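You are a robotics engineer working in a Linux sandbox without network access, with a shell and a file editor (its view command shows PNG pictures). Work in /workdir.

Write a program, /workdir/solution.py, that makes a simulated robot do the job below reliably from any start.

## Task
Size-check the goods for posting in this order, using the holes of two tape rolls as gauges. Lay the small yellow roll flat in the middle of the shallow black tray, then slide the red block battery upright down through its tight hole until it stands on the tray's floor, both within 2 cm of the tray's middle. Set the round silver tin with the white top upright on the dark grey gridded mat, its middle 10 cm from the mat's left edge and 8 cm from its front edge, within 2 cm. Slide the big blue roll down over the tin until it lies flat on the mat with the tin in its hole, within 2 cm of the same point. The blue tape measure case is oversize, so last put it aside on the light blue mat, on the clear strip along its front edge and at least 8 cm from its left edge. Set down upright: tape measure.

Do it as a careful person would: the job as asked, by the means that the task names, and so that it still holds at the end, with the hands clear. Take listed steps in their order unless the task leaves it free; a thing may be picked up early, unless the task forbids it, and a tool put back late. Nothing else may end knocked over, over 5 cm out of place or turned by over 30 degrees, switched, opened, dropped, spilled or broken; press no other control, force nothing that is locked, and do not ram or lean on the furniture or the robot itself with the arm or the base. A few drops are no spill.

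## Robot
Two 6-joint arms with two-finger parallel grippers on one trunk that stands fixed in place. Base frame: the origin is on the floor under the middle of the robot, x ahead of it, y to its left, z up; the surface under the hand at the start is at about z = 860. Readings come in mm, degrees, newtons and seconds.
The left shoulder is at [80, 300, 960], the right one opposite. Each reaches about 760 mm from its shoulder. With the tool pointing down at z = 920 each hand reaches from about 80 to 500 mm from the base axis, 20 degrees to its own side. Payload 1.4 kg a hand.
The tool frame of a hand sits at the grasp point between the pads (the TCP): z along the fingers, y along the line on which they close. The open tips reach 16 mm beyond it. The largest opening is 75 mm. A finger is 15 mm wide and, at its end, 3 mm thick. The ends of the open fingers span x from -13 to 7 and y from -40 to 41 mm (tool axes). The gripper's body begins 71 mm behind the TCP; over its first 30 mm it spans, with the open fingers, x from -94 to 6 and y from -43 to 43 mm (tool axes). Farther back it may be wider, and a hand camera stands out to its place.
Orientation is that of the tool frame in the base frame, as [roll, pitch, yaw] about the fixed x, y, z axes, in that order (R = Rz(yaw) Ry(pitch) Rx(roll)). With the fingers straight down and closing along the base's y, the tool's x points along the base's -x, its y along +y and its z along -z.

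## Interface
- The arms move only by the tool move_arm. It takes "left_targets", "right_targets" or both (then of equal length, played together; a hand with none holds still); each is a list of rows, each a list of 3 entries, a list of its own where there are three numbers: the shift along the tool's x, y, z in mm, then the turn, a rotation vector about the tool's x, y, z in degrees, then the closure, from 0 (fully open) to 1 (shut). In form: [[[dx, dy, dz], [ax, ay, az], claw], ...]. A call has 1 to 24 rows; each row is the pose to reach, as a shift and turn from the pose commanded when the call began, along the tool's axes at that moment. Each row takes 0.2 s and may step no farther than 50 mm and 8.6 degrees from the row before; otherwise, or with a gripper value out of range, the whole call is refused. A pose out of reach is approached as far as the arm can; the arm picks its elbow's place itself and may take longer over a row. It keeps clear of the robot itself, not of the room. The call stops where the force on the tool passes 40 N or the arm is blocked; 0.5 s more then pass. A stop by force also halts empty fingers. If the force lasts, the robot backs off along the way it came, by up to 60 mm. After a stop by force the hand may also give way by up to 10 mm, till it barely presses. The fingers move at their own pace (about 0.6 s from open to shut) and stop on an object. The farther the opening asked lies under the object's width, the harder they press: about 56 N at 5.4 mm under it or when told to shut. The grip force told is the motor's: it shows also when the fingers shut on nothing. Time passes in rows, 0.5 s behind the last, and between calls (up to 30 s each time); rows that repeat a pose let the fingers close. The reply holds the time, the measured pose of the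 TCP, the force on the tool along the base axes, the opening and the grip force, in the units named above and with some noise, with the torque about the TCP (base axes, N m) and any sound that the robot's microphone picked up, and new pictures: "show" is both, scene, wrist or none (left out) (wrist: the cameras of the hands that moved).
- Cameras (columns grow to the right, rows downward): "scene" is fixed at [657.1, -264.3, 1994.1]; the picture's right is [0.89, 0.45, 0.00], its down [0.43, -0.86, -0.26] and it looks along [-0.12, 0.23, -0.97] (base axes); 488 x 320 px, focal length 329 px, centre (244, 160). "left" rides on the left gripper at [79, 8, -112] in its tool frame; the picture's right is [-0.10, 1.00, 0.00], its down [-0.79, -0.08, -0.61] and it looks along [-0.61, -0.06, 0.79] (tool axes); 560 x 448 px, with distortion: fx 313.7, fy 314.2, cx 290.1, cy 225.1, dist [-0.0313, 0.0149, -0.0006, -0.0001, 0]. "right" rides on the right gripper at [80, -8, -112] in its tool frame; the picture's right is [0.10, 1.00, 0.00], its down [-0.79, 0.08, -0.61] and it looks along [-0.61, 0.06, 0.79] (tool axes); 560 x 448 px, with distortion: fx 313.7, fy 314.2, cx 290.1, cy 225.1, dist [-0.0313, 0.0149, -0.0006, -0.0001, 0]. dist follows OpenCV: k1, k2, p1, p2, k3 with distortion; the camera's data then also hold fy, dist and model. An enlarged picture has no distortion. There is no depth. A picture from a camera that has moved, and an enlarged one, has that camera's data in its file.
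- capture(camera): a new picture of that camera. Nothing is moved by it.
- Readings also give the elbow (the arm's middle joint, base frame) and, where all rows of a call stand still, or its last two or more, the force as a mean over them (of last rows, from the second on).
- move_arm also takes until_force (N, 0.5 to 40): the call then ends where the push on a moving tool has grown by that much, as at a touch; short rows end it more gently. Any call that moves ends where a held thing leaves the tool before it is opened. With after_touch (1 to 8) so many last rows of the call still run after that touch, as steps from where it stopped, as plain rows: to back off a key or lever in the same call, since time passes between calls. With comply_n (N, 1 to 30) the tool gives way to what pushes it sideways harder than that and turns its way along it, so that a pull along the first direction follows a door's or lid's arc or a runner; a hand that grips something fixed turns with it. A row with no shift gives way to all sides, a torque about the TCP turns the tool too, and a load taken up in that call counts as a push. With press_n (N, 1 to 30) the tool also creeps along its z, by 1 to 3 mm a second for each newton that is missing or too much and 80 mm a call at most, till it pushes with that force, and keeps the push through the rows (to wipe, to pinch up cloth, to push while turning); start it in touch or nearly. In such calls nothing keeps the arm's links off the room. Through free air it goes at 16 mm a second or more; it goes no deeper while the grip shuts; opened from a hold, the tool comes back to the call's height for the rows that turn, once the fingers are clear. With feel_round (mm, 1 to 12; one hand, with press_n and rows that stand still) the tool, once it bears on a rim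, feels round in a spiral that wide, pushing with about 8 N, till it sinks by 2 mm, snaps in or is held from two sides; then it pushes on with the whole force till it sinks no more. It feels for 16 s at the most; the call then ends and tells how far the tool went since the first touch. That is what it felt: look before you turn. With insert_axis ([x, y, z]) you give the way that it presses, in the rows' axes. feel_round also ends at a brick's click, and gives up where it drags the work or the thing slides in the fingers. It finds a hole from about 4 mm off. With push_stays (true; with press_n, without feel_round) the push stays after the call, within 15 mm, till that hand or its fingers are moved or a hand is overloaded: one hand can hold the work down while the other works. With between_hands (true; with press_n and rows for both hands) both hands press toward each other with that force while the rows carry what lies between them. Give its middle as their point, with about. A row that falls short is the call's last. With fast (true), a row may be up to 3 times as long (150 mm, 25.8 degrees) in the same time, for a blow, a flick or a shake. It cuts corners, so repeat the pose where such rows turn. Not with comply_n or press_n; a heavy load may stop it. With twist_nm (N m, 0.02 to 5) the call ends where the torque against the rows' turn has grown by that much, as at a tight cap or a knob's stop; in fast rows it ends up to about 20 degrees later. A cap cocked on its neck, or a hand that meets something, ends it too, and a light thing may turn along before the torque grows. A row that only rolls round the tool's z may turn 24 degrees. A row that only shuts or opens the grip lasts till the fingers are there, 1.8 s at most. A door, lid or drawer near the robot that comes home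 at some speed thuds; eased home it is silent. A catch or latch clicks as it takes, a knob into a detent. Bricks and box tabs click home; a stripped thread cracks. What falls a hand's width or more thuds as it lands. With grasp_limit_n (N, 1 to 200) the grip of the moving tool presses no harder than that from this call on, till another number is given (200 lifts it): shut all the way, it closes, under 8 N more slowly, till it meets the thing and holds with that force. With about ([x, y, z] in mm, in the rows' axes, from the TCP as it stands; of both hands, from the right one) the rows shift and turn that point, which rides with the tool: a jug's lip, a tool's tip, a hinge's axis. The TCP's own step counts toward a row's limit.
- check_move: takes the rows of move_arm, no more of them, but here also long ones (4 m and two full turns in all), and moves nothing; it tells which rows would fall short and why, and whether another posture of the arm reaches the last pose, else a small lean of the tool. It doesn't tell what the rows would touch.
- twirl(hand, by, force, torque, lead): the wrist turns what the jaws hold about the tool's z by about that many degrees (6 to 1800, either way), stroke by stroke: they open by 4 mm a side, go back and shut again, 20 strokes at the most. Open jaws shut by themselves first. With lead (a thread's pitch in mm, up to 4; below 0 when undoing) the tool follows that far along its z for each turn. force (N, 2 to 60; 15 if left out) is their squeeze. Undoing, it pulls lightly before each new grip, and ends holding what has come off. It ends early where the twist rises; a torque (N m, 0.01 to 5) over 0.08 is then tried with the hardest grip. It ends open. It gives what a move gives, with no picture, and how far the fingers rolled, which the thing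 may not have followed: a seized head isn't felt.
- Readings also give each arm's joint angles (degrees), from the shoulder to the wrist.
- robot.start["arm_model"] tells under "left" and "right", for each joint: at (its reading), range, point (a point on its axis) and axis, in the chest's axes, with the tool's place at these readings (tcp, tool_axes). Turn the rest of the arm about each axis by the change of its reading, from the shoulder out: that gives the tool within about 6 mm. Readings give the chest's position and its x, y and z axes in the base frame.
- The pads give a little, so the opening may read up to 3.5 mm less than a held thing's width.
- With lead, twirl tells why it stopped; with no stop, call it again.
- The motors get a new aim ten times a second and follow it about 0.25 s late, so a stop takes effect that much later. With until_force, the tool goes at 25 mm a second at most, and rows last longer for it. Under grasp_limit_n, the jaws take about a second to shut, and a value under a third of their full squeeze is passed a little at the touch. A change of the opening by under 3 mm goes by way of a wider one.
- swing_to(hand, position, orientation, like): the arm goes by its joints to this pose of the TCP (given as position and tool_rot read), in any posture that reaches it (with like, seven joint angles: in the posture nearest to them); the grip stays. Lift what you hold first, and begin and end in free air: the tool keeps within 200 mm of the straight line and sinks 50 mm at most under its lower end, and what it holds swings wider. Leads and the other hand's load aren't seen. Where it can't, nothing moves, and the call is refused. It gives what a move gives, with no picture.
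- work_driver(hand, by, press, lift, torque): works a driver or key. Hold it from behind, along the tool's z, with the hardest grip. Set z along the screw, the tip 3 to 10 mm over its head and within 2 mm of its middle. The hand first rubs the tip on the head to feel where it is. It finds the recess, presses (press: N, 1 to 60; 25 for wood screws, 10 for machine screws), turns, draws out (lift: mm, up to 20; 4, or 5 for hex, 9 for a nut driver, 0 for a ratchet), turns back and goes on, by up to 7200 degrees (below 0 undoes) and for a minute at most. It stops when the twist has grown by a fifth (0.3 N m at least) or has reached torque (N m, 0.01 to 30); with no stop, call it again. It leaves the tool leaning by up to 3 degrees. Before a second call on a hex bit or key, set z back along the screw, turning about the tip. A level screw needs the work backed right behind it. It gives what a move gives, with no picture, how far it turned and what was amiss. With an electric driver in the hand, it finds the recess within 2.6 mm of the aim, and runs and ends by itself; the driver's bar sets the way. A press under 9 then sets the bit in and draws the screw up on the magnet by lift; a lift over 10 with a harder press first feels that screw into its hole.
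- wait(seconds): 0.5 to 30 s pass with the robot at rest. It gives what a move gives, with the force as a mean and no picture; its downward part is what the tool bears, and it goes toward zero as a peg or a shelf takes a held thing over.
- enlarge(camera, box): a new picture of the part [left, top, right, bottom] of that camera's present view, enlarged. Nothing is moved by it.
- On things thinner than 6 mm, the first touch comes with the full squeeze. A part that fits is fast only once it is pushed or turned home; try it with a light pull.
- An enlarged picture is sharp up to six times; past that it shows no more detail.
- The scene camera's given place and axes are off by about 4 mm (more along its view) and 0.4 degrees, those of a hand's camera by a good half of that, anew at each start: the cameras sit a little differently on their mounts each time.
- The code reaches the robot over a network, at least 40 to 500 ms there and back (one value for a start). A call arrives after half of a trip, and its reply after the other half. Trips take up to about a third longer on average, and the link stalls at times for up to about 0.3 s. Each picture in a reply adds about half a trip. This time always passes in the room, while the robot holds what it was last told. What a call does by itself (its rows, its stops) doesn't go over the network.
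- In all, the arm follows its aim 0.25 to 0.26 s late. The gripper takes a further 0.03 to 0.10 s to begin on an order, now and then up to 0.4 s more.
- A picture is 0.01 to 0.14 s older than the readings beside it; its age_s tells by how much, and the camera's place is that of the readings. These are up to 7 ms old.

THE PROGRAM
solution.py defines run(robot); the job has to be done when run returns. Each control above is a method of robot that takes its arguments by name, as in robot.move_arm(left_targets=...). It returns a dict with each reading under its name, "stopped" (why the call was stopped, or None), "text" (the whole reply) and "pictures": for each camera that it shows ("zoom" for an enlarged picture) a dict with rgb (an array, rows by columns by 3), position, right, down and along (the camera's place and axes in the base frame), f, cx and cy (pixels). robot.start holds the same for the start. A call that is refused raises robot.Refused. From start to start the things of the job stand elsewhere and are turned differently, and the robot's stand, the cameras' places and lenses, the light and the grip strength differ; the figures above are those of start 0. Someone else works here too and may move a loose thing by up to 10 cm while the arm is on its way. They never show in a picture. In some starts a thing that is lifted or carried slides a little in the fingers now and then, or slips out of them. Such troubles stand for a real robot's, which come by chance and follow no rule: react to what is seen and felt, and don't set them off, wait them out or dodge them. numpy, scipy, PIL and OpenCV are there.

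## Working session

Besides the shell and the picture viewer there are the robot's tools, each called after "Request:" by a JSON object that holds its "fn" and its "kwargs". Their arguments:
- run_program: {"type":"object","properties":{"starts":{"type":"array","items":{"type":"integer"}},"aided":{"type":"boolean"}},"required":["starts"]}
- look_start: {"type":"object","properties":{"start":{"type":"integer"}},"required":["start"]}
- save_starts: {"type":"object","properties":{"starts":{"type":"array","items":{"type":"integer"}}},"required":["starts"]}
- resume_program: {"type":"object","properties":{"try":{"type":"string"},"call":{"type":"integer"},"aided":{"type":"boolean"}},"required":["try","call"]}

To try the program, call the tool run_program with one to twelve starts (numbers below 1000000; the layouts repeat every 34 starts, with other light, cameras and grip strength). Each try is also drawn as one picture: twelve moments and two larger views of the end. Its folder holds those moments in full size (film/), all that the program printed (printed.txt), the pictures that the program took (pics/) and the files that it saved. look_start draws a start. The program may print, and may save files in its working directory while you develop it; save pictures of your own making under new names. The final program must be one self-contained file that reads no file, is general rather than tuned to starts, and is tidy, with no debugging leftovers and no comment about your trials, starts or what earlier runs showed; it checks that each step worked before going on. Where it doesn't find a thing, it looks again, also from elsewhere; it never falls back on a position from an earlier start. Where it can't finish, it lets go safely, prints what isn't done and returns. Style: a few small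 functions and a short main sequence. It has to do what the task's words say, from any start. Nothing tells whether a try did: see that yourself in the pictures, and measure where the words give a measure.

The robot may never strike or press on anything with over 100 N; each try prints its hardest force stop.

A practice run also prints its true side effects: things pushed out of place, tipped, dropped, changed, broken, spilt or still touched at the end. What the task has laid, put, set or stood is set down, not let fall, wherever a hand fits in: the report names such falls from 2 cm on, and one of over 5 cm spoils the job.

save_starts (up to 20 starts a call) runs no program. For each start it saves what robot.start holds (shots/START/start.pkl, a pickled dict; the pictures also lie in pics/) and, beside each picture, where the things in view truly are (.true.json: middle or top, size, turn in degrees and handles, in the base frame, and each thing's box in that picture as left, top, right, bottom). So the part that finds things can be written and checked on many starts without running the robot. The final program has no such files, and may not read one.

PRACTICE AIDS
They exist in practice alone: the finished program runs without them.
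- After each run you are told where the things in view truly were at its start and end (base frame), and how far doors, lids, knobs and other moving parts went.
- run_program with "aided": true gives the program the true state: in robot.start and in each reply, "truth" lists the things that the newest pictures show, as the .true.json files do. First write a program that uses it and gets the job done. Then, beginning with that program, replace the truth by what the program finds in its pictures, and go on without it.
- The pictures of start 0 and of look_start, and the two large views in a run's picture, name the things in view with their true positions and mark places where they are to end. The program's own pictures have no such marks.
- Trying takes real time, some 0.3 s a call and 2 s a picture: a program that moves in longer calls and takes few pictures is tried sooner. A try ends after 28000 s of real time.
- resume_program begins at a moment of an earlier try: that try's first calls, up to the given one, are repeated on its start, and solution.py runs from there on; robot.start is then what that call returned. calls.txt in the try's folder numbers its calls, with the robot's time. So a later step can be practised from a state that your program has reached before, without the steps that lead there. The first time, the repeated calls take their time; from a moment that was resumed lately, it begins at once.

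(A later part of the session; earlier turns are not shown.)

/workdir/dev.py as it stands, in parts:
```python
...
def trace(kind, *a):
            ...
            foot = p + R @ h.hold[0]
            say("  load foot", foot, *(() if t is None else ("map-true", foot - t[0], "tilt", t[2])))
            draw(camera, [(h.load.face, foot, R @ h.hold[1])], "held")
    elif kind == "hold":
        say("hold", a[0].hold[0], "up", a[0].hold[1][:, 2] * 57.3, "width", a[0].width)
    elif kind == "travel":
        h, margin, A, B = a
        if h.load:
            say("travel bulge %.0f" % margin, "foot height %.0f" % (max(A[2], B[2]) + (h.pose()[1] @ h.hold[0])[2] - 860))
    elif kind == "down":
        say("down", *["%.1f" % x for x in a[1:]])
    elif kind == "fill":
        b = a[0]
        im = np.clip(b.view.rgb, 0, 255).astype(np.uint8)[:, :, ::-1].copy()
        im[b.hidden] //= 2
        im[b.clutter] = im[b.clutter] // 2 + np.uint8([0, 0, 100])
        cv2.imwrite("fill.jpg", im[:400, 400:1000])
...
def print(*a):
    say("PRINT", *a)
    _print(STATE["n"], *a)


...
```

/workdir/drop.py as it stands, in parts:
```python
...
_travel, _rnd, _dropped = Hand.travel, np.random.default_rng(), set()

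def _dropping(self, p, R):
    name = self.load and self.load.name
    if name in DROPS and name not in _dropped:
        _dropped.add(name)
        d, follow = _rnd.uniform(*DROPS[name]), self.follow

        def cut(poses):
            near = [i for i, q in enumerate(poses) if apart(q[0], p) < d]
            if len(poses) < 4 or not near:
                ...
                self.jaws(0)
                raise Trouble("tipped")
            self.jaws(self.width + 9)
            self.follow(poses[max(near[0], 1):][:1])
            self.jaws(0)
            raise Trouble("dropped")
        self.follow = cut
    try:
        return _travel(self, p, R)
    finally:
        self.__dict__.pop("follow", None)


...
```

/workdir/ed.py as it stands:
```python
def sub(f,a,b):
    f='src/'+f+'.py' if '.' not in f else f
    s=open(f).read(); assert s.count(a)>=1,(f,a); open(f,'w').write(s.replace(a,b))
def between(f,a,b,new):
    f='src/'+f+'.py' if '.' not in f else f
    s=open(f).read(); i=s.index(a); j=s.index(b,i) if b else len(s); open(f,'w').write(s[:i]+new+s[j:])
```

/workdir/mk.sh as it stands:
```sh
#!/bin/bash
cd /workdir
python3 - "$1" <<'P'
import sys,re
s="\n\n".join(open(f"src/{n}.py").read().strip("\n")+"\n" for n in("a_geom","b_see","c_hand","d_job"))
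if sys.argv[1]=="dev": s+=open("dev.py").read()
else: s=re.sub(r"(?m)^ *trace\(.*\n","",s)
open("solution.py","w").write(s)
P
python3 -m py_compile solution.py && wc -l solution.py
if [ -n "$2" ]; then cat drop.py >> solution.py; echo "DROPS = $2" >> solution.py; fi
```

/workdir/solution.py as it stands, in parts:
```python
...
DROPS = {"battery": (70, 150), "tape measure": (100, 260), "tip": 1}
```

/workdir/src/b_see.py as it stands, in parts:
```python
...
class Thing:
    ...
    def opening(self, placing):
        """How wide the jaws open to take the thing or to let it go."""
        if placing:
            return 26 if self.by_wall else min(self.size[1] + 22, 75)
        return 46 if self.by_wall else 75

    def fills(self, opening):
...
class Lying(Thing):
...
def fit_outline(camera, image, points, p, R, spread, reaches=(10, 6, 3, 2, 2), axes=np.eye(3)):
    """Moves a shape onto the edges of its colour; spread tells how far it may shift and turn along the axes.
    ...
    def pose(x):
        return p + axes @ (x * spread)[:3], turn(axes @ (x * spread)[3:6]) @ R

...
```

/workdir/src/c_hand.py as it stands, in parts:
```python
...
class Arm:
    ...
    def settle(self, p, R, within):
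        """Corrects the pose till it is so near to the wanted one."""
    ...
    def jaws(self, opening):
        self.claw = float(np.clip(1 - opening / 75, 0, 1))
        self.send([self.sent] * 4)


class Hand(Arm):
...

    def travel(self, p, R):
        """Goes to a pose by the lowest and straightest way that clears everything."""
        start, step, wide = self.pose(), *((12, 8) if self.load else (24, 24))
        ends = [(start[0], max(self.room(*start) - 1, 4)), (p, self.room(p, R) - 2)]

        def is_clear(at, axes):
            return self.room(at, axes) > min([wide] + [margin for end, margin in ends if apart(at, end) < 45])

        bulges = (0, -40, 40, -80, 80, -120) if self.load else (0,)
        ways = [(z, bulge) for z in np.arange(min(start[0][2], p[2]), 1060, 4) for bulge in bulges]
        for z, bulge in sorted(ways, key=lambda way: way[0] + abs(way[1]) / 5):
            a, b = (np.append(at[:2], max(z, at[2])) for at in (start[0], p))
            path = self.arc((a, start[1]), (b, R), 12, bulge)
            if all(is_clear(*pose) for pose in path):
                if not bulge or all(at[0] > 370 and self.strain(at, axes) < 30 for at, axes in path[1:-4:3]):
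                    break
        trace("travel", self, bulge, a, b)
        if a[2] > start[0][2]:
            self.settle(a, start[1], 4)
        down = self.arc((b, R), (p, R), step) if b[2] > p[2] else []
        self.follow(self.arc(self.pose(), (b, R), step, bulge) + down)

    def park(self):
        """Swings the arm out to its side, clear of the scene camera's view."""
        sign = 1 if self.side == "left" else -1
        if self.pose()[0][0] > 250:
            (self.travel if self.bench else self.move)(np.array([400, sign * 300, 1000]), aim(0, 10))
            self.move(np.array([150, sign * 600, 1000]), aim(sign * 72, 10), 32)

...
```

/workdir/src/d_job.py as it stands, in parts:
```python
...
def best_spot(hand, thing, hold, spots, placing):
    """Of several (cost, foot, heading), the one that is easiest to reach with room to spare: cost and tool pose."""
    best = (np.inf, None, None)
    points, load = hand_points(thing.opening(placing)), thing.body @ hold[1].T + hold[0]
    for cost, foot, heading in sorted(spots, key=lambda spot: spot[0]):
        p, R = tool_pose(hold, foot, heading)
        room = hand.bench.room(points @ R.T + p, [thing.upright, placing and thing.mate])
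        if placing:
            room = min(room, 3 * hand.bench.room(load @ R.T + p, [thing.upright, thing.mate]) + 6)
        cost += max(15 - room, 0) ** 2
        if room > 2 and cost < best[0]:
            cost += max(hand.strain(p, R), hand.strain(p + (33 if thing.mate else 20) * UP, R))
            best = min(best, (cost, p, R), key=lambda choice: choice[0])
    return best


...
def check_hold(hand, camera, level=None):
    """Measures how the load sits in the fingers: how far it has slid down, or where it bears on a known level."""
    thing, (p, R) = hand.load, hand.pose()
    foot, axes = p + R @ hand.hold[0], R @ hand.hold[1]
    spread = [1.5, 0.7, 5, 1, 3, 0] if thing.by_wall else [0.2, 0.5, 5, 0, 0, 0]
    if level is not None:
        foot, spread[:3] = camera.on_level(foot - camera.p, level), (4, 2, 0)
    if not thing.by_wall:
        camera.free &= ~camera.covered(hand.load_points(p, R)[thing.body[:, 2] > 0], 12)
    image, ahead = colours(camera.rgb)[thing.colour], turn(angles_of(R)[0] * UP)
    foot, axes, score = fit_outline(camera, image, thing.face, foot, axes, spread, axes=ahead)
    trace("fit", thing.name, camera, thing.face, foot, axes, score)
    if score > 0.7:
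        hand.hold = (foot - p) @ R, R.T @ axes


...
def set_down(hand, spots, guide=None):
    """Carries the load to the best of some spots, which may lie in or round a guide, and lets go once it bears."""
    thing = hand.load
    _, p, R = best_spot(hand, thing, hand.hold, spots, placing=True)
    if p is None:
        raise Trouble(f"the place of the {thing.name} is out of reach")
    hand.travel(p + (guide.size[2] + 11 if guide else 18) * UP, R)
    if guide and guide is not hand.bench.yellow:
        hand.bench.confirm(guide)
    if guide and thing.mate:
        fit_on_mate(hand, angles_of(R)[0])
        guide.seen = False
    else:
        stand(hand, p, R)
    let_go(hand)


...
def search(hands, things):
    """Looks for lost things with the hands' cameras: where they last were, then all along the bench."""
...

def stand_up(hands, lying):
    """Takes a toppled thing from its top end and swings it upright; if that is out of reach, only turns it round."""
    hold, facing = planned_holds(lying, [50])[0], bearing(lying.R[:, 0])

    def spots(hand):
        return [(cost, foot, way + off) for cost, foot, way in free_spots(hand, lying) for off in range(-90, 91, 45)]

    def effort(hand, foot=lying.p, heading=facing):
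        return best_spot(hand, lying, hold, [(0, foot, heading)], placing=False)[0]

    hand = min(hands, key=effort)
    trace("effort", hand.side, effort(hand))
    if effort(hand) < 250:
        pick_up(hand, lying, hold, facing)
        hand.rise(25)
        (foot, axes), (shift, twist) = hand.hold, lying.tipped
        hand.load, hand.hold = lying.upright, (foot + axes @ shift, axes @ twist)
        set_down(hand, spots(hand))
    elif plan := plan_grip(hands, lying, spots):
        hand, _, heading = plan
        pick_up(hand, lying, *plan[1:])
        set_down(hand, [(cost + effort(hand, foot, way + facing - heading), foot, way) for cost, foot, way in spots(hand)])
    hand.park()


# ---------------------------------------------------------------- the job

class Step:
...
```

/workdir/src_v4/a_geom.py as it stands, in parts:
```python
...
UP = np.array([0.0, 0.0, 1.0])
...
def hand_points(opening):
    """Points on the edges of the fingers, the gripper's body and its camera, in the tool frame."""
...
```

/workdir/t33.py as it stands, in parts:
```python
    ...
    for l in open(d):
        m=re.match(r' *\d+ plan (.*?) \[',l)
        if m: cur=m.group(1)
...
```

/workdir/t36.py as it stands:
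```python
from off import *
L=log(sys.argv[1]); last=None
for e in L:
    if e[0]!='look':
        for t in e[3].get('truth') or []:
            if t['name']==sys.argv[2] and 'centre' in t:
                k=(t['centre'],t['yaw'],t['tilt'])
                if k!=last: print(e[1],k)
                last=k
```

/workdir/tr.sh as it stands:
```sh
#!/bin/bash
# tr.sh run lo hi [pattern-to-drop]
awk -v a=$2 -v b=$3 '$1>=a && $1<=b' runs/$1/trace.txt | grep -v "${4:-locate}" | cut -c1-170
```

Request:
{"fn": "run_program", "kwargs": {"starts": [37,56,58,59], "aided": true}}

```text
start 37: the program ran to its end; ended at 690 s after 451 calls; force stops 0; side effects: none; picture: runs/023_start37/film.png
truly, at the start (base frame, mm): insulating tape middle [477.0, -185.0, 869.0], turned 169.0 degrees; antistatic tray top [480.0, -60.0, 863.0], turned -90.0 degrees; block battery middle [547.0, -257.0, 884.0], turned -108.0 degrees; alcohol pad tin middle [512.0, 290.0, 871.0], turned 0.0 degrees; gridded bench mat middle [794.0, 13.0, 861.0], turned -90.0 degrees; masking tape middle [473.0, 139.0, 872.0], turned 4.0 degrees; tape measure middle [485.0, -457.0, 893.0], turned 47.0 degrees; blue mat front top [627.0, -75.0, 864.0], turned -90.0 degrees; fine screwdriver middle [571.0, -426.0, 865.0], turned 92.0 degrees; fine screwdriver middle [588.0, -430.0, 865.0], turned 90.0 degrees; supply lead plug middle [638.0, 350.0, 863.0], turned -90.0 degrees; antistatic tray middle [480.0, -60.0, 871.0], turned -90.0 degrees; fine screwdriver middle [605.0, -434.0, 865.0], turned 88.0 degrees; solder reel middle [642.0, -455.0, 873.0], turned -90.0 degrees; green test board middle [685.0, -385.0, 865.0], turned -86.0 degrees; antistatic brush middle [590.0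, 570.0, 868.0], turned 0.0 degrees
truly, at the end (base frame, mm): insulating tape middle [477.0, -57.0, 873.0], turned 121.0 degrees; antistatic tray top [480.0, -59.0, 863.0], turned -90.0 degrees; block battery middle [477.0, -57.0, 888.0], turned -149.0 degrees; alcohol pad tin middle [647.0, 214.0, 873.0], turned -7.0 degrees; gridded bench mat middle [794.0, 13.0, 861.0], turned -90.0 degrees; masking tape middle [643.0, 211.0, 874.0], turned 20.0 degrees; tape measure middle [634.0, -179.0, 897.0], turned 65.0 degrees; blue mat front top [627.0, -75.0, 864.0], turned -90.0 degrees; cleaning cloth middle [418.0, 718.0, 861.0], its own corners [[332.0, 793.0, 861.0], [343.0, 636.0, 861.0], [500.0, 645.0, 861.0], [489.0, 802.0, 861.0]], 100% lying open
truly, parts that move: disc hub turns from 0 (shut) to 360 (open) degrees: -0 at the start, -0 to -0 on the way, -0 at the end; fan rotor turns from 0 (shut) to 360 (open) degrees: 0 at the start, 0 to 0 on the way, 0 at the end; reset lever turns from 0 (shut) to 22 (open) degrees: -0 at the start, -0 to -0 on the way, -0 at the end; fan push switch slides from 0 (shut) to 3 (open) mm: -0 at the start, -0 to -0 on the way, -0 at the end
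66 DROP battery at 96 height 38
72 tipped
336 DROP tape measure at 232 height 23
342 tipped
451 all things are in place
calls 451 clock 688.0 cpu 138

start 56: the program ran to its end; ended at 611 s after 441 calls; force stops 0; side effects: block battery tipped; block battery was dropped, not set down; block battery was let fall 6 cm into its place; picture: runs/023_start56/film.png
truly, at the start (base frame, mm): insulating tape middle [479.0, -190.0, 869.0], turned -105.0 degrees; antistatic tray top [480.0, -60.0, 863.0], turned -90.0 degrees; block battery middle [500.0, -355.0, 884.0], turned 113.0 degrees; alcohol pad tin middle [506.0, 283.0, 871.0], turned -90.0 degrees; gridded bench mat middle [794.0, 13.0, 861.0], turned -90.0 degrees; masking tape middle [463.0, 133.0, 872.0], turned 122.0 degrees; tape measure middle [448.0, -288.0, 893.0], turned 146.0 degrees; blue mat front top [627.0, -75.0, 864.0], turned -90.0 degrees; supply lead plug middle [638.0, 350.0, 863.0], turned -90.0 degrees; antistatic tray middle [480.0, -60.0, 871.0], turned -90.0 degrees; fine screwdriver middle [571.0, -426.0, 865.0], turned 92.0 degrees; antistatic brush middle [590.0, 570.0, 868.0], turned 0.0 degrees; supply lead middle [716.0, 449.0, 863.0]; solder reel middle [642.0, -455.0, 873.0], turned -90.0 degrees; four-port controller board middle [676.0, 26.0, 882.0], turned -90.0 degrees; blue audio board middle [635.0, 632.0, 865.0], turned -98.0 degrees
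truly, at the end (base frame, mm): insulating tape middle [476.0, -58.0, 873.0], turned -135.0 degrees; antistatic tray top [480.0, -59.0, 863.0], turned -90.0 degrees; block battery middle [465.0, -167.0, 869.0], turned -125.0 degrees; alcohol pad tin middle [650.0, 212.0, 873.0], turned -96.0 degrees; gridded bench mat middle [794.0, 13.0, 861.0], turned -90.0 degrees; masking tape middle [649.0, 208.0, 874.0], turned 140.0 degrees; tape measure middle [634.0, -179.0, 897.0], turned -125.0 degrees; blue mat front top [627.0, -75.0, 864.0], turned -90.0 degrees; cleaning cloth middle [418.0, 718.0, 861.0], its own corners [[332.0, 793.0, 861.0], [343.0, 636.0, 861.0], [500.0, 645.0, 861.0], [489.0, 802.0, 861.0]], 100% lying open
truly, parts that move: disc hub turns from 0 (shut) to 360 (open) degrees: -0 at the start, -0 to -0 on the way, -0 at the end; lens sled slides from 0 (shut) to 11 (open) mm: 0 at the start, 0 to 0 on the way, 0 at the end; fan push switch slides from 0 (shut) to 3 (open) mm: -0 at the start, -0 to -0 on the way, -0 at the end; fan rotor turns from 0 (shut) to 360 (open) degrees: 0 at the start, 0 to 0 on the way, 0 at the end; reset lever turns from 0 (shut) to 22 (open) degrees: -0 at the start, -0 to -0 on the way, -0 at the end
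68 DROP battery at 109 height 38
74 tipped
375 DROP tape measure at 163 height 13
381 tipped
441 not in place: battery
calls 441 clock 608.2 cpu 148

start 58: the program ran to its end; ended at 941 s after 612 calls; force stops 0; side effects: parts tray was pushed out of place; picture: runs/023_start58/film.png
truly, at the start (base frame, mm): insulating tape middle [474.0, -153.0, 869.0], turned 156.0 degrees; antistatic tray top [480.0, -10.0, 863.0], turned -90.0 degrees; block battery middle [371.0, -200.0, 884.0], turned -35.0 degrees; alcohol pad tin middle [504.0, 345.0, 871.0], turned -113.0 degrees; gridded bench mat middle [794.0, 63.0, 861.0], turned -90.0 degrees; masking tape middle [471.0, 196.0, 872.0], turned -69.0 degrees; tape measure middle [499.0, -400.0, 893.0], turned 19.0 degrees; blue mat front top [627.0, -25.0, 864.0], turned -90.0 degrees; fine screwdriver middle [571.0, -376.0, 865.0], turned 92.0 degrees; fine screwdriver middle [588.0, -380.0, 865.0], turned 90.0 degrees; fine screwdriver middle [605.0, -384.0, 865.0], turned 88.0 degrees; supply lead plug middle [638.0, 400.0, 863.0], turned -90.0 degrees; solder reel middle [642.0, -405.0, 873.0], turned -90.0 degrees; green test board middle [685.0, -335.0, 865.0], turned -86.0 degrees; antistatic tray middle [480.0, -10.0, 871.0], turned -90.0 degrees; four-port controller board middle [676.0, 76.0, 882.0], turned -90.0 degrees
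truly, at the end (base frame, mm): insulating tape middle [332.0, -232.0, 873.0], turned -98.0 degrees; antistatic tray top [329.0, -214.0, 863.0], turned 7.0 degrees; block battery middle [334.0, -232.0, 888.0], turned -75.0 degrees; alcohol pad tin middle [648.0, 261.0, 873.0], turned -126.0 degrees; gridded bench mat middle [794.0, 63.0, 861.0], turned -90.0 degrees; masking tape middle [650.0, 263.0, 874.0], turned -64.0 degrees; tape measure middle [629.0, -120.0, 897.0], turned 72.0 degrees; blue mat front top [627.0, -25.0, 864.0], turned -90.0 degrees; antistatic tray middle [329.0, -214.0, 871.0], turned 7.0 degrees
truly, parts that move: disc hub turns from 0 (shut) to 360 (open) degrees: -0 at the start, -0 to -0 on the way, -0 at the end; reset lever turns from 0 (shut) to 22 (open) degrees: -0 at the start, -0 to -0 on the way, -0 at the end; fan rotor turns from 0 (shut) to 360 (open) degrees: 0 at the start, 0 to 0 on the way, 0 at the end; voltage dial turns from 0 (shut) to 240 (open) degrees: 0 at the start, 0 to 0 on the way, 0 at the end; fan push switch slides from 0 (shut) to 3 (open) mm: -0 at the start, -0 to -0 on the way, -0 at the end
64 DROP battery at 86 height 38
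70 tipped
378 the left arm was stopped: stopped in row 15 (left hand): the held thing left the tool; the commanded pose is now the measured one
404 the left arm was stopped: stopped in row 5 (left hand): the held thing left the tool; the commanded pose is now the measured one
511 DROP tape measure at 139 height 23
517 tipped
549 the tape measure does not seem to be where it was
612 not in place: yellow roll
calls 612 clock 939.0 cpu 207

start 59: the program ran to its end; ended at 766 s after 469 calls; force stops 0; side effects: none; picture: runs/023_start59/film.png
truly, at the start (base frame, mm): insulating tape middle [527.0, -200.0, 869.0], turned 157.0 degrees; antistatic tray top [530.0, -60.0, 863.0], turned -90.0 degrees; block battery middle [531.0, -279.0, 884.0], turned 51.0 degrees; alcohol pad tin middle [520.0, 286.0, 871.0], turned -111.0 degrees; gridded bench mat middle [844.0, 13.0, 861.0], turned -90.0 degrees; masking tape middle [544.0, 121.0, 872.0], turned 82.0 degrees; tape measure middle [514.0, -464.0, 893.0], turned -144.0 degrees; blue mat front top [677.0, -75.0, 864.0], turned -90.0 degrees; fine screwdriver middle [621.0, -426.0, 865.0], turned 92.0 degrees; antistatic tray middle [530.0, -60.0, 871.0], turned -90.0 degrees; fine screwdriver middle [638.0, -430.0, 865.0], turned 90.0 degrees; fine screwdriver middle [655.0, -434.0, 865.0], turned 88.0 degrees; solder reel middle [692.0, -455.0, 873.0], turned -90.0 degrees; green test board middle [735.0, -385.0, 865.0], turned -86.0 degrees; antistatic brush middle [640.0, 570.0, 868.0], turned 0.0 degrees; card loader board middle [740.0, -113.0, 882.0], turned -88.0 degrees
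truly, at the end (base frame, mm): insulating tape middle [529.0, -58.0, 873.0], turned 156.0 degrees; antistatic tray top [530.0, -60.0, 863.0], turned -90.0 degrees; block battery middle [530.0, -58.0, 888.0], turned 27.0 degrees; alcohol pad tin middle [703.0, 214.0, 873.0], turned -135.0 degrees; gridded bench mat middle [844.0, 13.0, 861.0], turned -90.0 degrees; masking tape middle [704.0, 208.0, 874.0], turned 101.0 degrees; tape measure middle [687.0, -169.0, 898.0], turned 51.0 degrees; blue mat front top [677.0, -75.0, 864.0], turned -90.0 degrees; cleaning cloth middle [468.0, 718.0, 861.0], its own corners [[382.0, 793.0, 861.0], [393.0, 636.0, 861.0], [550.0, 645.0, 861.0], [539.0, 802.0, 861.0]], 100% lying open
truly, parts that move: disc hub turns from 0 (shut) to 360 (open) degrees: -0 at the start, -0 to -0 on the way, -0 at the end; reset lever turns from 0 (shut) to 22 (open) degrees: -0 at the start, -0 to -0 on the way, -0 at the end; fan push switch slides from 0 (shut) to 3 (open) mm: -0 at the start, -0 to -0 on the way, -0 at the end; fan rotor turns from 0 (shut) to 360 (open) degrees: 0 at the start, 0 to 0 on the way, 0 at the end
68 DROP battery at 130 height 40
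74 tipped
254 the tin does not seem to be where it was
352 DROP tape measure at 216 height 22
358 tipped
469 all things are in place
calls 469 clock 762.7 cpu 150
```

```bash
cd /workdir; for r in 56 58; do awk '$1>60 && $1<340' runs/023_start$r/trace.txt | grep "toppled\|effort\|PRINT\|hold \|plan [by][ae][tl]\|down" | cut -c1-100 | head -32; echo; done; python3 t36.py 023_start58 "antistatic tray" | head -12;  python3 t36.py 023_start58 "block battery" | head -12; python3 t36.py 023_start56 "block battery" | head -14
```

```text
  65 hold [ 9.1  0.2 39.4] up [-19.4   0.  -53.9] width 16.4
  68 PRINT DROP battery at 109 height 38
  74 PRINT tipped
 103 toppled 2 [ 465.7 -174.4  860. ] -34.47659340963258
 103 effort left inf
 103 plan battery []
 128 toppled 2 [ 465.  -173.9  860. ] -34.45619731550164
 128 effort left inf
 128 plan battery []
 153 toppled 2 [ 464.6 -173.6  860. ] -34.44716863602646
 153 effort left inf
 153 plan battery []
 178 toppled 2 [ 464.5 -173.5  860. ] -34.47426341506175
 178 effort left inf
 178 plan battery []
 203 toppled 2 [ 464.7 -173.7  860. ] -34.43303356031669
 203 effort left inf
 203 plan battery []
 228 toppled 2 [ 464.5 -173.5  860. ] -34.42093245205036
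 228 effort left inf
 228 plan battery []
 253 toppled 2 [ 464.9 -173.8  860. ] -34.45300501333251
 253 effort left inf
 253 plan battery []
 278 toppled 2 [ 465.  -173.9  860. ] -34.44872392752962
 278 effort left inf
 278 plan battery []
 296 hold [ 9.3  0.  19.2] up [-36.7   0.  -44. ] width 58.9
 305 down 0.2 5.0
 328 hold [14.9 47.1 21.9] up [-36.1   0.1 -44.5] width 18.5

  61 hold [12.6  0.7 38.3] up [-23.9   0.  -52.1] width 25.5
  64 PRINT DROP battery at 86 height 38
  70 PRINT tipped
  97 toppled 2 [ 492.2 -107.8  860. ] 165.15427727179335
  97 effort left inf
  97 plan battery [(41.0, 'r', 35, -15), (41.0, 'r', 30, -15), (50.0, 'r', 40, -15)]
 107 hold [10.4  0.  17.7] up [-33.2   0.  -46.7] width 28.0
 121 down -1.0 9.0
 148 toppled 2 [ 410.2 -195.5  860. ] 108.15298717306726
 148 effort right 239.30563423061278
 158 hold [10.2  0.  17.4] up [-44.    0.  -36.7] width 28.0
 170 down 58.6 5.0
 188 plan yellow roll [(inf, 'l', 20, -64), (inf, 'l', 25, -64), (inf, 'l', 30, -64)]
 188 plan yellow roll [(inf, 'l', 20, -64), (inf, 'l', 25, -64), (inf, 'l', 30, -64)]
 197 plan yellow roll [(inf, 'l', 20, -34), (inf, 'l', 20, -94), (inf, 'l', 25, -49)]
 197 plan yellow roll [(inf, 'l', 20, -34), (inf, 'l', 20, -94), (inf, 'l', 25, -49)]
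 220 toppled 1 [ 462.4 -248.2  860. ] 9.57092490099761
 220 effort left inf
 220 plan battery [(0.0, 'r', 20, 10), (1.0, 'r', 25, 10), (1.0, 'r', 15, 10)]
 229 hold [ 3.8  0.  21.7] up [-19.1   0.  -54. ] width 16.7
 239 down -0.3 6.0
 266 toppled 1 [ 461.4 -249.6  860. ] 53.272559120638626
 266 effort right 2.318525576366771
 275 hold [13.3  0.  20.4] up [-44.2   0.  -36.4] width 16.5
 288 down 1.2 8.0
 315 toppled 0 [ 462.2 -252.8  860. ] 96.8597580728473
 315 plan battery [(0.0, 'r', 20, 7), (1.0, 'r', 15, 7), (1.0, 'r', 25, 7)]
 324 hold [ 8.   0.3 39.8] up [-19.1  -0.  -54. ] width 25.5
 336 down 21.6 5.0

0 ([480.0, -10.0, 871.0], -90.0, 0)
64 ([481.0, -5.0, 871.0], -91.0, 0)
106 ([497.0, -9.0, 873.0], -104.0, 2)
107 ([497.0, -10.0, 873.0], -104.0, 2)
108 ([488.0, -14.0, 879.0], -104.0, 2)
109 ([494.0, -11.0, 891.0], -104.0, 1)
110 ([492.0, -129.0, 898.0], -161.0, 3)
112 ([494.0, -133.0, 893.0], -162.0, 1)
113 ([495.0, -132.0, 892.0], -161.0, 2)
114 ([496.0, -132.0, 889.0], -162.0, 2)
115 ([490.0, -134.0, 884.0], -161.0, 1)
116 ([491.0, -134.0, 882.0], -161.0, 1)
0 ([371.0, -200.0, 884.0], -35.0, 0)
60 ([370.0, -199.0, 884.0], -36.0, 0)
62 ([368.0, -200.0, 885.0], -36.0, 1)
63 ([366.0, -200.0, 901.0], -36.0, 1)
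64 ([450.0, -95.0, 901.0], -47.0, 3)
65 ([450.0, -94.0, 916.0], -47.0, 3)
66 ([449.0, -101.0, 918.0], -45.0, 23)
67 ([499.0, -101.0, 869.0], -104.0, 90)
106 ([504.0, -102.0, 869.0], -104.0, 90)
108 ([496.0, -107.0, 876.0], -104.0, 92)
109 ([503.0, -103.0, 887.0], -104.0, 90)
110 ([419.0, -186.0, 896.0], -161.0, 87)
0 ([500.0, -355.0, 884.0], 113.0, 0)
64 ([499.0, -355.0, 884.0], 113.0, 0)
65 ([500.0, -355.0, 884.0], 113.0, 0)
66 ([498.0, -355.0, 904.0], 113.0, 1)
67 ([497.0, -355.0, 919.0], 113.0, 1)
68 ([504.0, -165.0, 922.0], 174.0, 1)
69 ([504.0, -164.0, 938.0], 174.0, 1)
70 ([493.0, -159.0, 929.0], 174.0, 21)
71 ([465.0, -167.0, 869.0], -125.0, 90)
```

```bash
cd /workdir; ./tr.sh 023_start58 60 66 "locate" | cut -c1-150; cat > t37.py <<'E'
from off import *
import re,os
# height error of the load (my estimate minus truth) at the first look after each carry
for d in sorted(glob.glob('runs/01[2-9]*')+glob.glob('runs/02*')):
    if not os.path.exists(d+'/trace.txt'): continue
    cur=None; prev=None; out=[]
    for l in open(d+'/trace.txt'):
        m=re.match(r' *\d+ plan (.*?) \[',l)
        if m: cur=m.group(1)
        if 'travel bulge' in l: prev=True
        m=re.search(r'load foot.*map-true \[(.*?)\]',l)
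        if m and prev:
            prev=False; dz=float(m.group(1).split()[2])
            if abs(dz)>5: out.append('%s %.0f'%(cur[:4],dz))
    if out: print(d[5:].replace('_start',':'),*out,end=' | ')
E
python3 t37.py
```

```text
  61 look right fix shift [ -4.8 -11.5  -6.1] twist [-0.3  3.   1.3]
  61   load foot [ 364.9 -206.   856.8] map-true [-5.1 -7.  -3.2] tilt 0
  61 fit battery 0.97 [ 365.2 -204.4  860. ] lean [ 0.1 -0.1] map-true [-4.8 -5.4  0. ] tilt 0
  61 hold [12.6  0.7 38.3] up [-23.9   0.  -52.1] width 25.5
  62     at [ 361.7 -208.3  920.6] [52.1 24.2] err [-1.4  0.2  0.5] [-0.4  0.2  0.1] F [0.6, -0.5, -2.4] w 25.3 J3 118
  62 travel bulge 0 foot height 36
  63     at [ 359.9 -208.7  936.4] [52.1 24.2] err [-1.8 -0.4 -0.2] [ 0. -0. -0.] F [0.9, -0.7, -2.5] w 25.3 J3 115
  64     at [441.5 -99.1 938.1] [40.7 24. ] err [-0.7 -0.2  1.6] [-0.6  0.1 -0.1] F [-4.8, -2.2, -1.2] w 25.3 J3 87
  64 PRINT DROP battery at 86 height 38
  65     at [441.9 -98.8 953.1] [40.7 23.9] err [0.4 0.3 1. ] [-0.   0.1  0. ] F [-1.9, -1.7, -3.2] w 25.3 J3 84
  66     at [446.8 -94.6 949.3] [42.1  2.8] err [ 5.3  4.5 -2.8] [ 12.  -21.1   2.3] F [1.1, 0.3, -0.6] w 25.3 J3 41
012:5 batt 5 | 012:8 tape 15 | 012:9 batt 7 blue 6 | 013:12 tape 26 tape 23 tape 22 tape 22 | 013:15 tape 33 tape 34 tape 34 tape 34 | 013:19 batt 6 tape 15 tape 27 tape 27 tape 27 tape 27 | 013:25 yell 5 | 017:12 tape 7 | 017:20 yell 6 | 017:40 tin 6 | 018:34 tape 31 | 018:43 blue 6 | 018:57 blue 10 | 020:34 tape 7 | 021:39 tape 8 | 021:46 batt 7 tape 9 | 021:49 yell 6 | 021:50 tape 17 | 023:37 tape 5 | 023:58 blue 6 tape 5 | 
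```

```bash
cd /workdir
python3 - <<'E'
from ed import *
sub('d_job','''    points, load = hand_points(thing.opening(placing)), thing.body @ hold[1].T + hold[0]
''','''    widths = [thing.opening(placing)] if placing else np.linspace(thing.opening(placing), min(thing.size[1], thing.wall), 4)
    points, load = np.vstack([hand_points(width) for width in widths]), thing.body @ hold[1].T + hold[0]
''')
sub('b_see','''        if placing:
            return 26 if self.by_wall else min(self.size[1] + 22, 75)
        return 46 if self.by_wall else 75
''','''        if self.by_wall:
            return 26 if placing else 46
        return min(self.size[1] + 22, 75) if placing or self.upright is not self else 75
''')
sub('c_hand','''    def travel(self, p, R):
        """Goes to a pose by the lowest and straightest way that clears everything."""
        start, step, wide = self.pose(), *((12, 8) if self.load else (24, 24))
''','''    def travel(self, p, R, wide=24):
        """Goes to a pose by the lowest and straightest way that clears everything so widely."""
        start, step = self.pose(), 12 if self.load else 24
''')
sub('d_job','''    hand.travel(p + (guide.size[2] + 11 if guide else 18) * UP, R)
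''','''    slide = thing.size[2] - thing.grip if guide else 0
    hand.travel(p + (guide.size[2] + slide + 11 if guide else 18) * UP, R, slide + 8)
''')
sub('d_job','''    foot, axes, score = fit_outline(camera, image, thing.face, foot, axes, spread, axes=ahead)
''','''    fits = [fit_outline(camera, image, thing.face, foot - slide * UP, axes, spread, axes=ahead)
            for slide in ((0, 8, 16) if level is None else (0,))]
    foot, axes, score = fits[0] if fits[0][2] > 0.85 else max(fits, key=lambda fit: fit[2])
''')
sub('d_job','''"""Takes a toppled thing from its top end and swings it upright; if that is out of reach, only turns it round."""''',
'''"""Takes a toppled thing from its top end and swings it upright, or else turns it for that; tells whether it could."""''')
sub('d_job','''        set_down(hand, [(cost + effort(hand, foot, way + facing - heading), foot, way) for cost, foot, way in spots(hand)])
    hand.park()
''','''        set_down(hand, [(cost + effort(hand, foot, way + facing - heading), foot, way) for cost, foot, way in spots(hand)])
    else:
        return False
    hand.park()
    return True
''')
sub('d_job','''            stand_up(hands, lying)
''','''            if not stand_up(hands, lying):
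                step.tries = 0
''')
sub('drop.py','def _dropping(self, p, R):','def _dropping(self, p, R, *more):')
sub('drop.py','_travel(self, p, R)','_travel(self, p, R, *more)')
open('drop.py','a').write('''
_check_hold, _slid = check_hold, set()


def check_hold(hand, camera, level=None):
    _check_hold(hand, camera, level)
    name = hand.load.name
    if level is not None and "slide " + name in DROPS and name not in _slid:
        _slid.add(name)
        by = _rnd.uniform(*DROPS["slide " + name])
        hand.jaws(hand.width + 8)
        p, R = hand.pose()
        hand.settle(p + by * UP, R, 1)
        hand.jaws(0)
        print("SLIDE", name, round(hand.pose()[0][2] - p[2]), hand.width)
''')
E
grep -h "^ *[0-9]* fit " runs/021*/trace.txt | awk '{k=$3; s=($3=="blue")?$5:$4; print k, int(s*10)/10}' | sort | uniq -c | tr '\n' ';'
./mk.sh dev '{"slide battery": (11, 17), "slide blue roll": (4, 8)}'
```

```text
      2 battery 0;     30 battery 0.9;      6 battery 1;      3 blue 0.6;      6 blue 0.7;     19 blue 0.8;      8 blue 0.9;      1 blue 1;1293 solution.py
```

Request:
{"fn": "run_program", "kwargs": {"starts": [58,68,69], "aided": true}}

```text
start 58: the program ran to its end; ended at 355 s after 224 calls; force stops 0; side effects: none; picture: runs/024_start58/film.png
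truly, at the start (base frame, mm): insulating tape middle [474.0, -153.0, 869.0], turned 156.0 degrees; antistatic tray top [480.0, -10.0, 863.0], turned -90.0 degrees; block battery middle [371.0, -200.0, 884.0], turned -35.0 degrees; alcohol pad tin middle [504.0, 345.0, 871.0], turned -113.0 degrees; gridded bench mat middle [794.0, 63.0, 861.0], turned -90.0 degrees; masking tape middle [471.0, 196.0, 872.0], turned -69.0 degrees; tape measure middle [499.0, -400.0, 893.0], turned 19.0 degrees; blue mat front top [627.0, -25.0, 864.0], turned -90.0 degrees; fine screwdriver middle [571.0, -376.0, 865.0], turned 92.0 degrees; fine screwdriver middle [588.0, -380.0, 865.0], turned 90.0 degrees; fine screwdriver middle [605.0, -384.0, 865.0], turned 88.0 degrees; supply lead plug middle [638.0, 400.0, 863.0], turned -90.0 degrees; solder reel middle [642.0, -405.0, 873.0], turned -90.0 degrees; green test board middle [685.0, -335.0, 865.0], turned -86.0 degrees; antistatic tray middle [480.0, -10.0, 871.0], turned -90.0 degrees; four-port controller board middle [676.0, 76.0, 882.0], turned -90.0 degrees
truly, at the end (base frame, mm): insulating tape middle [480.0, -8.0, 873.0], turned 156.0 degrees; antistatic tray top [480.0, -10.0, 863.0], turned -90.0 degrees; block battery middle [479.0, -6.0, 888.0], turned -56.0 degrees; alcohol pad tin middle [649.0, 260.0, 873.0], turned -123.0 degrees; gridded bench mat middle [794.0, 63.0, 861.0], turned -90.0 degrees; masking tape middle [647.0, 263.0, 874.0], turned -64.0 degrees; tape measure middle [627.0, -120.0, 897.0], turned 71.0 degrees; blue mat front top [627.0, -25.0, 864.0], turned -90.0 degrees
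truly, parts that move: disc hub turns from 0 (shut) to 360 (open) degrees: -0 at the start, -0 to -0 on the way, -0 at the end; fan rotor turns from 0 (shut) to 360 (open) degrees: 0 at the start, 0 to 0 on the way, 0 at the end; reset lever turns from 0 (shut) to 22 (open) degrees: -0 at the start, -0 to -0 on the way, -0 at the end; fan push switch slides from 0 (shut) to 3 (open) mm: -0 at the start, -0 to -0 on the way, -0 at the end
62 SLIDE battery 16 25.5
128 the blue roll does not seem to be where it was
159 SLIDE blue roll 5 15.0
224 all things are in place
calls 224 clock 352.9 cpu 93

start 68: the program ran to its end; ended at 382 s after 226 calls; force stops 0; side effects: none; picture: runs/024_start68/film.png
truly, at the start (base frame, mm): insulating tape middle [563.0, -150.0, 869.0], turned -162.0 degrees; antistatic tray top [530.0, -10.0, 863.0], turned -90.0 degrees; block battery middle [458.0, -341.0, 884.0], turned 90.0 degrees; alcohol pad tin middle [548.0, 353.0, 871.0], turned 97.0 degrees; gridded bench mat middle [844.0, 63.0, 861.0], turned -90.0 degrees; masking tape middle [532.0, 167.0, 872.0], turned 135.0 degrees; tape measure middle [546.0, -395.0, 893.0], turned -71.0 degrees; blue mat front top [677.0, -25.0, 864.0], turned -90.0 degrees; fine screwdriver middle [621.0, -376.0, 865.0], turned 92.0 degrees; fine screwdriver middle [638.0, -380.0, 865.0], turned 90.0 degrees; fine screwdriver middle [655.0, -384.0, 865.0], turned 88.0 degrees; supply lead plug middle [688.0, 400.0, 863.0], turned -90.0 degrees; antistatic tray middle [530.0, -10.0, 871.0], turned -90.0 degrees; solder reel middle [692.0, -405.0, 873.0], turned -90.0 degrees; green test board middle [735.0, -335.0, 865.0], turned -86.0 degrees; four-port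 controller board middle [726.0, 76.0, 882.0], turned -90.0 degrees
truly, at the end (base frame, mm): insulating tape middle [532.0, -8.0, 873.0], turned -162.0 degrees; antistatic tray top [530.0, -10.0, 863.0], turned -90.0 degrees; block battery middle [535.0, -7.0, 888.0], turned 121.0 degrees; alcohol pad tin middle [704.0, 262.0, 873.0], turned 87.0 degrees; gridded bench mat middle [844.0, 63.0, 861.0], turned -90.0 degrees; masking tape middle [704.0, 266.0, 874.0], turned 148.0 degrees; tape measure middle [684.0, -125.0, 897.0], turned 50.0 degrees; blue mat front top [677.0, -25.0, 864.0], turned -90.0 degrees; cleaning cloth middle [468.0, 768.0, 861.0], its own corners [[382.0, 843.0, 861.0], [393.0, 686.0, 861.0], [550.0, 695.0, 861.0], [539.0, 852.0, 861.0]], 100% lying open
truly, parts that move: disc hub turns from 0 (shut) to 360 (open) degrees: -0 at the start, -0 to -0 on the way, -0 at the end; fan push switch slides from 0 (shut) to 3 (open) mm: -0 at the start, -0 to -0 on the way, -0 at the end; reset lever turns from 0 (shut) to 22 (open) degrees: -0 at the start, -0 to -0 on the way, -0 at the end; fan rotor turns from 0 (shut) to 360 (open) degrees: 0 at the start, 0 to 0 on the way, 0 at the end; lens sled slides from 0 (shut) to 11 (open) mm: 0 at the start, 0 to 0 on the way, 0 at the end
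72 SLIDE battery 15 25.3
156 SLIDE blue roll 7 17.4
226 all things are in place
calls 226 clock 377.0 cpu 81

start 69: the program ran to its end; ended at 311 s after 209 calls; force stops 0; side effects: none; picture: runs/024_start69/film.png
truly, at the start (base frame, mm): insulating tape middle [485.0, -176.0, 869.0], turned 5.0 degrees; antistatic tray top [480.0, -10.0, 863.0], turned -90.0 degrees; block battery middle [550.0, -227.0, 884.0], turned 6.0 degrees; alcohol pad tin middle [526.0, 312.0, 871.0], turned -110.0 degrees; gridded bench mat middle [794.0, 63.0, 861.0], turned -90.0 degrees; masking tape middle [476.0, 164.0, 872.0], turned -74.0 degrees; tape measure middle [448.0, -351.0, 893.0], turned 115.0 degrees; blue mat front top [627.0, -25.0, 864.0], turned -90.0 degrees; fine screwdriver middle [571.0, -376.0, 865.0], turned 92.0 degrees; fine screwdriver middle [588.0, -380.0, 865.0], turned 90.0 degrees; fine screwdriver middle [605.0, -384.0, 865.0], turned 88.0 degrees; reset lever middle [670.0, 129.0, 894.0], turned to -0.0 degrees (shut 0.0, open 22.0); antistatic tray middle [480.0, -10.0, 871.0], turned -90.0 degrees; four-port controller board middle [676.0, 76.0, 882.0], turned -90.0 degrees; solder reel middle [642.0, -405.0, 873.0], turned -90.0 degrees; antistatic brush middle [590.0, 620.0, 868.0], turned 0.0 degrees
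truly, at the end (base frame, mm): insulating tape middle [482.0, -7.0, 873.0], turned 8.0 degrees; antistatic tray top [480.0, -10.0, 863.0], turned -90.0 degrees; block battery middle [483.0, -6.0, 888.0], turned 35.0 degrees; alcohol pad tin middle [647.0, 260.0, 873.0], turned -115.0 degrees; gridded bench mat middle [794.0, 63.0, 861.0], turned -90.0 degrees; masking tape middle [645.0, 263.0, 874.0], turned -57.0 degrees; tape measure middle [630.0, -127.0, 897.0], turned -114.0 degrees; blue mat front top [627.0, -25.0, 864.0], turned -90.0 degrees; cleaning cloth middle [418.0, 768.0, 861.0], its own corners [[332.0, 843.0, 861.0], [343.0, 686.0, 861.0], [500.0, 695.0, 861.0], [489.0, 852.0, 861.0]], 100% lying open
truly, parts that move: reset lever turns from 0 (shut) to 22 (open) degrees: -0 at the start, -0 to -0 on the way, -0 at the end; disc hub turns from 0 (shut) to 360 (open) degrees: -0 at the start, -0 to -0 on the way, -0 at the end; fan rotor turns from 0 (shut) to 360 (open) degrees: 0 at the start, 0 to 0 on the way, 0 at the end; fan push switch slides from 0 (shut) to 3 (open) mm: -0 at the start, -0 to -0 on the way, -0 at the end
69 SLIDE battery 13 16.4
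142 SLIDE blue roll 7 17.2
209 all things are in place
calls 209 clock 309.9 cpu 75
```

```bash
cd /workdir; for r in 58 68 69; do grep " fit \|down\|SLIDE" runs/024_start$r/trace.txt | sed 's/\[[^]]*\] lean/lean/' | cut -c1-100; echo; done; grep " fit battery 0.[0-5]" runs/021*/trace.txt runs/017*/trace.txt | cut -c1-140
```

```text
  38 down 0.1 9.0
  59 fit battery 0.99 lean [ 0. -0.] map-true [-5.  -5.2  0. ] tilt 0
  62 PRINT SLIDE battery 16 25.5
  65 fit battery 0.97 lean [-0.8  2.2] map-true [-2.5 -8.   0.7] tilt 2
  69 fit battery 0.98 lean [-0.  0.] map-true [-3.  -7.1 -1. ] tilt 0
  77 down 0.2 7.0
 112 down -1.1 6.0
 151 fit blue roll 0.89 lean [-0.5 -0.5] map-true [ 1.5 -9.   0. ] tilt 0
 159 PRINT SLIDE blue roll 5 15.0
 166 fit blue roll 0.82 lean [0.5 1.5] map-true [  0.1 -12.4   1.2] tilt 2
 168 fit blue roll 0.86 lean [0.2 0.4] map-true [  0.5 -12.   -0.8] tilt 0
 178 down -2.1 9.0
 211 down -0.1 5.0

  45 down 1.4 10.0
  68 fit battery 1.00 lean [-0.   0.3] map-true [ 6.9 -6.1  0. ] tilt 0
  72 PRINT SLIDE battery 15 25.3
  77 fit battery 0.88 lean [-0.3  0.3] map-true [ 9.  -3.9 -1. ] tilt 0
  81 fit battery 0.99 lean [-0.3 -0.3] map-true [ 8.9 -2.9 -1.2] tilt 0
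  92 down -0.5 7.0
 126 down 0.2 6.0
 149 fit blue roll 1.00 lean [0.1 0.1] map-true [ 8.9 -4.9  0. ] tilt 0
 156 PRINT SLIDE blue roll 7 17.4
 163 fit blue roll 0.97 lean [ 1.2 -0.6] map-true [ 9.4 -4.5 -1.3] tilt 1
 167 fit blue roll 0.97 lean [-1.3  0.7] map-true [ 9.7 -5.   2. ] tilt 2
 179 down -1.2 9.0
 212 down 0.7 3.0

  42 down 0.8 12.0
  65 fit battery 0.99 lean [-0.   0.1] map-true [5.9 4.  0. ] tilt 0
  69 PRINT SLIDE battery 13 16.4
  73 fit battery 0.98 lean [-0.3  0.2] map-true [5.3 3.4 1. ] tilt 1
  75 fit battery 0.99 lean [0.1 0.3] map-true [5.6 3.3 0.3] tilt 0
  84 down 1.8 6.0
 117 down -1.0 7.0
 139 fit blue roll 0.97 lean [0.5 0.2] map-true [6.1 2.4 0. ] tilt 0
 142 PRINT SLIDE blue roll 7 17.2
 149 fit blue roll 0.81 lean [0.1 0.3] map-true [4.6 2.6 0.9] tilt 1
 150 fit blue roll 0.81 lean [0.1 0.3] map-true [5.1 2.5 0.6] tilt 1
 164 down -1.4 10.0
 196 down 0.7 5.0

runs/021_start48/trace.txt:  68 fit battery 0.00 [ 538.9 -337.4  860. ] lean [ 0. -0.] map-true [-11.1  -0.4   0. ] tilt 0
runs/021_start54/trace.txt:  66 fit battery 0.00 [ 523.6 -278.8  860. ] lean [-0.2  0.2] map-true [  3.6 -12.8   0. ] tilt 0
runs/017_start20/trace.txt:  77 fit battery 0.00 [ 521.  -269.8  860. ] lean [ 0. -0.] map-true [-0.  -4.8  0. ] tilt 0
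runs/017_start53/trace.txt: 204 fit battery 0.00 [471.9   8.1 863. ] lean [ 0.  -0.1] map-true [-8.1  5.1 -1. ] tilt 0
runs/017_start53/trace.txt: 207 fit battery 0.50 [471.2   7.  896. ] lean [ 0.3 -0.8] map-true [-7.8  5.   1. ] tilt 1
runs/017_start53/trace.txt: 212 fit battery 0.54 [473.6   5.4 888.2] lean [0.4 0.1] map-true [-7.4  4.4  0.2] tilt 1
runs/017_start53/trace.txt: 222 fit battery 0.45 [476.8   9.  894.7] lean [-0.3  0.1] map-true [-7.2  5.   0.7] tilt 1
runs/017_start53/trace.txt: 226 fit battery 0.50 [473.7   8.4 891.3] lean [-0.1 -0.2] map-true [-7.3  5.4  0.3] tilt 0
```

```bash
cd /workdir; rm -rf src_v5; cp -r src src_v5; ./mk.sh dev '{"battery": (70, 140), "tip": 1}'
```

```text
1293 solution.py
```

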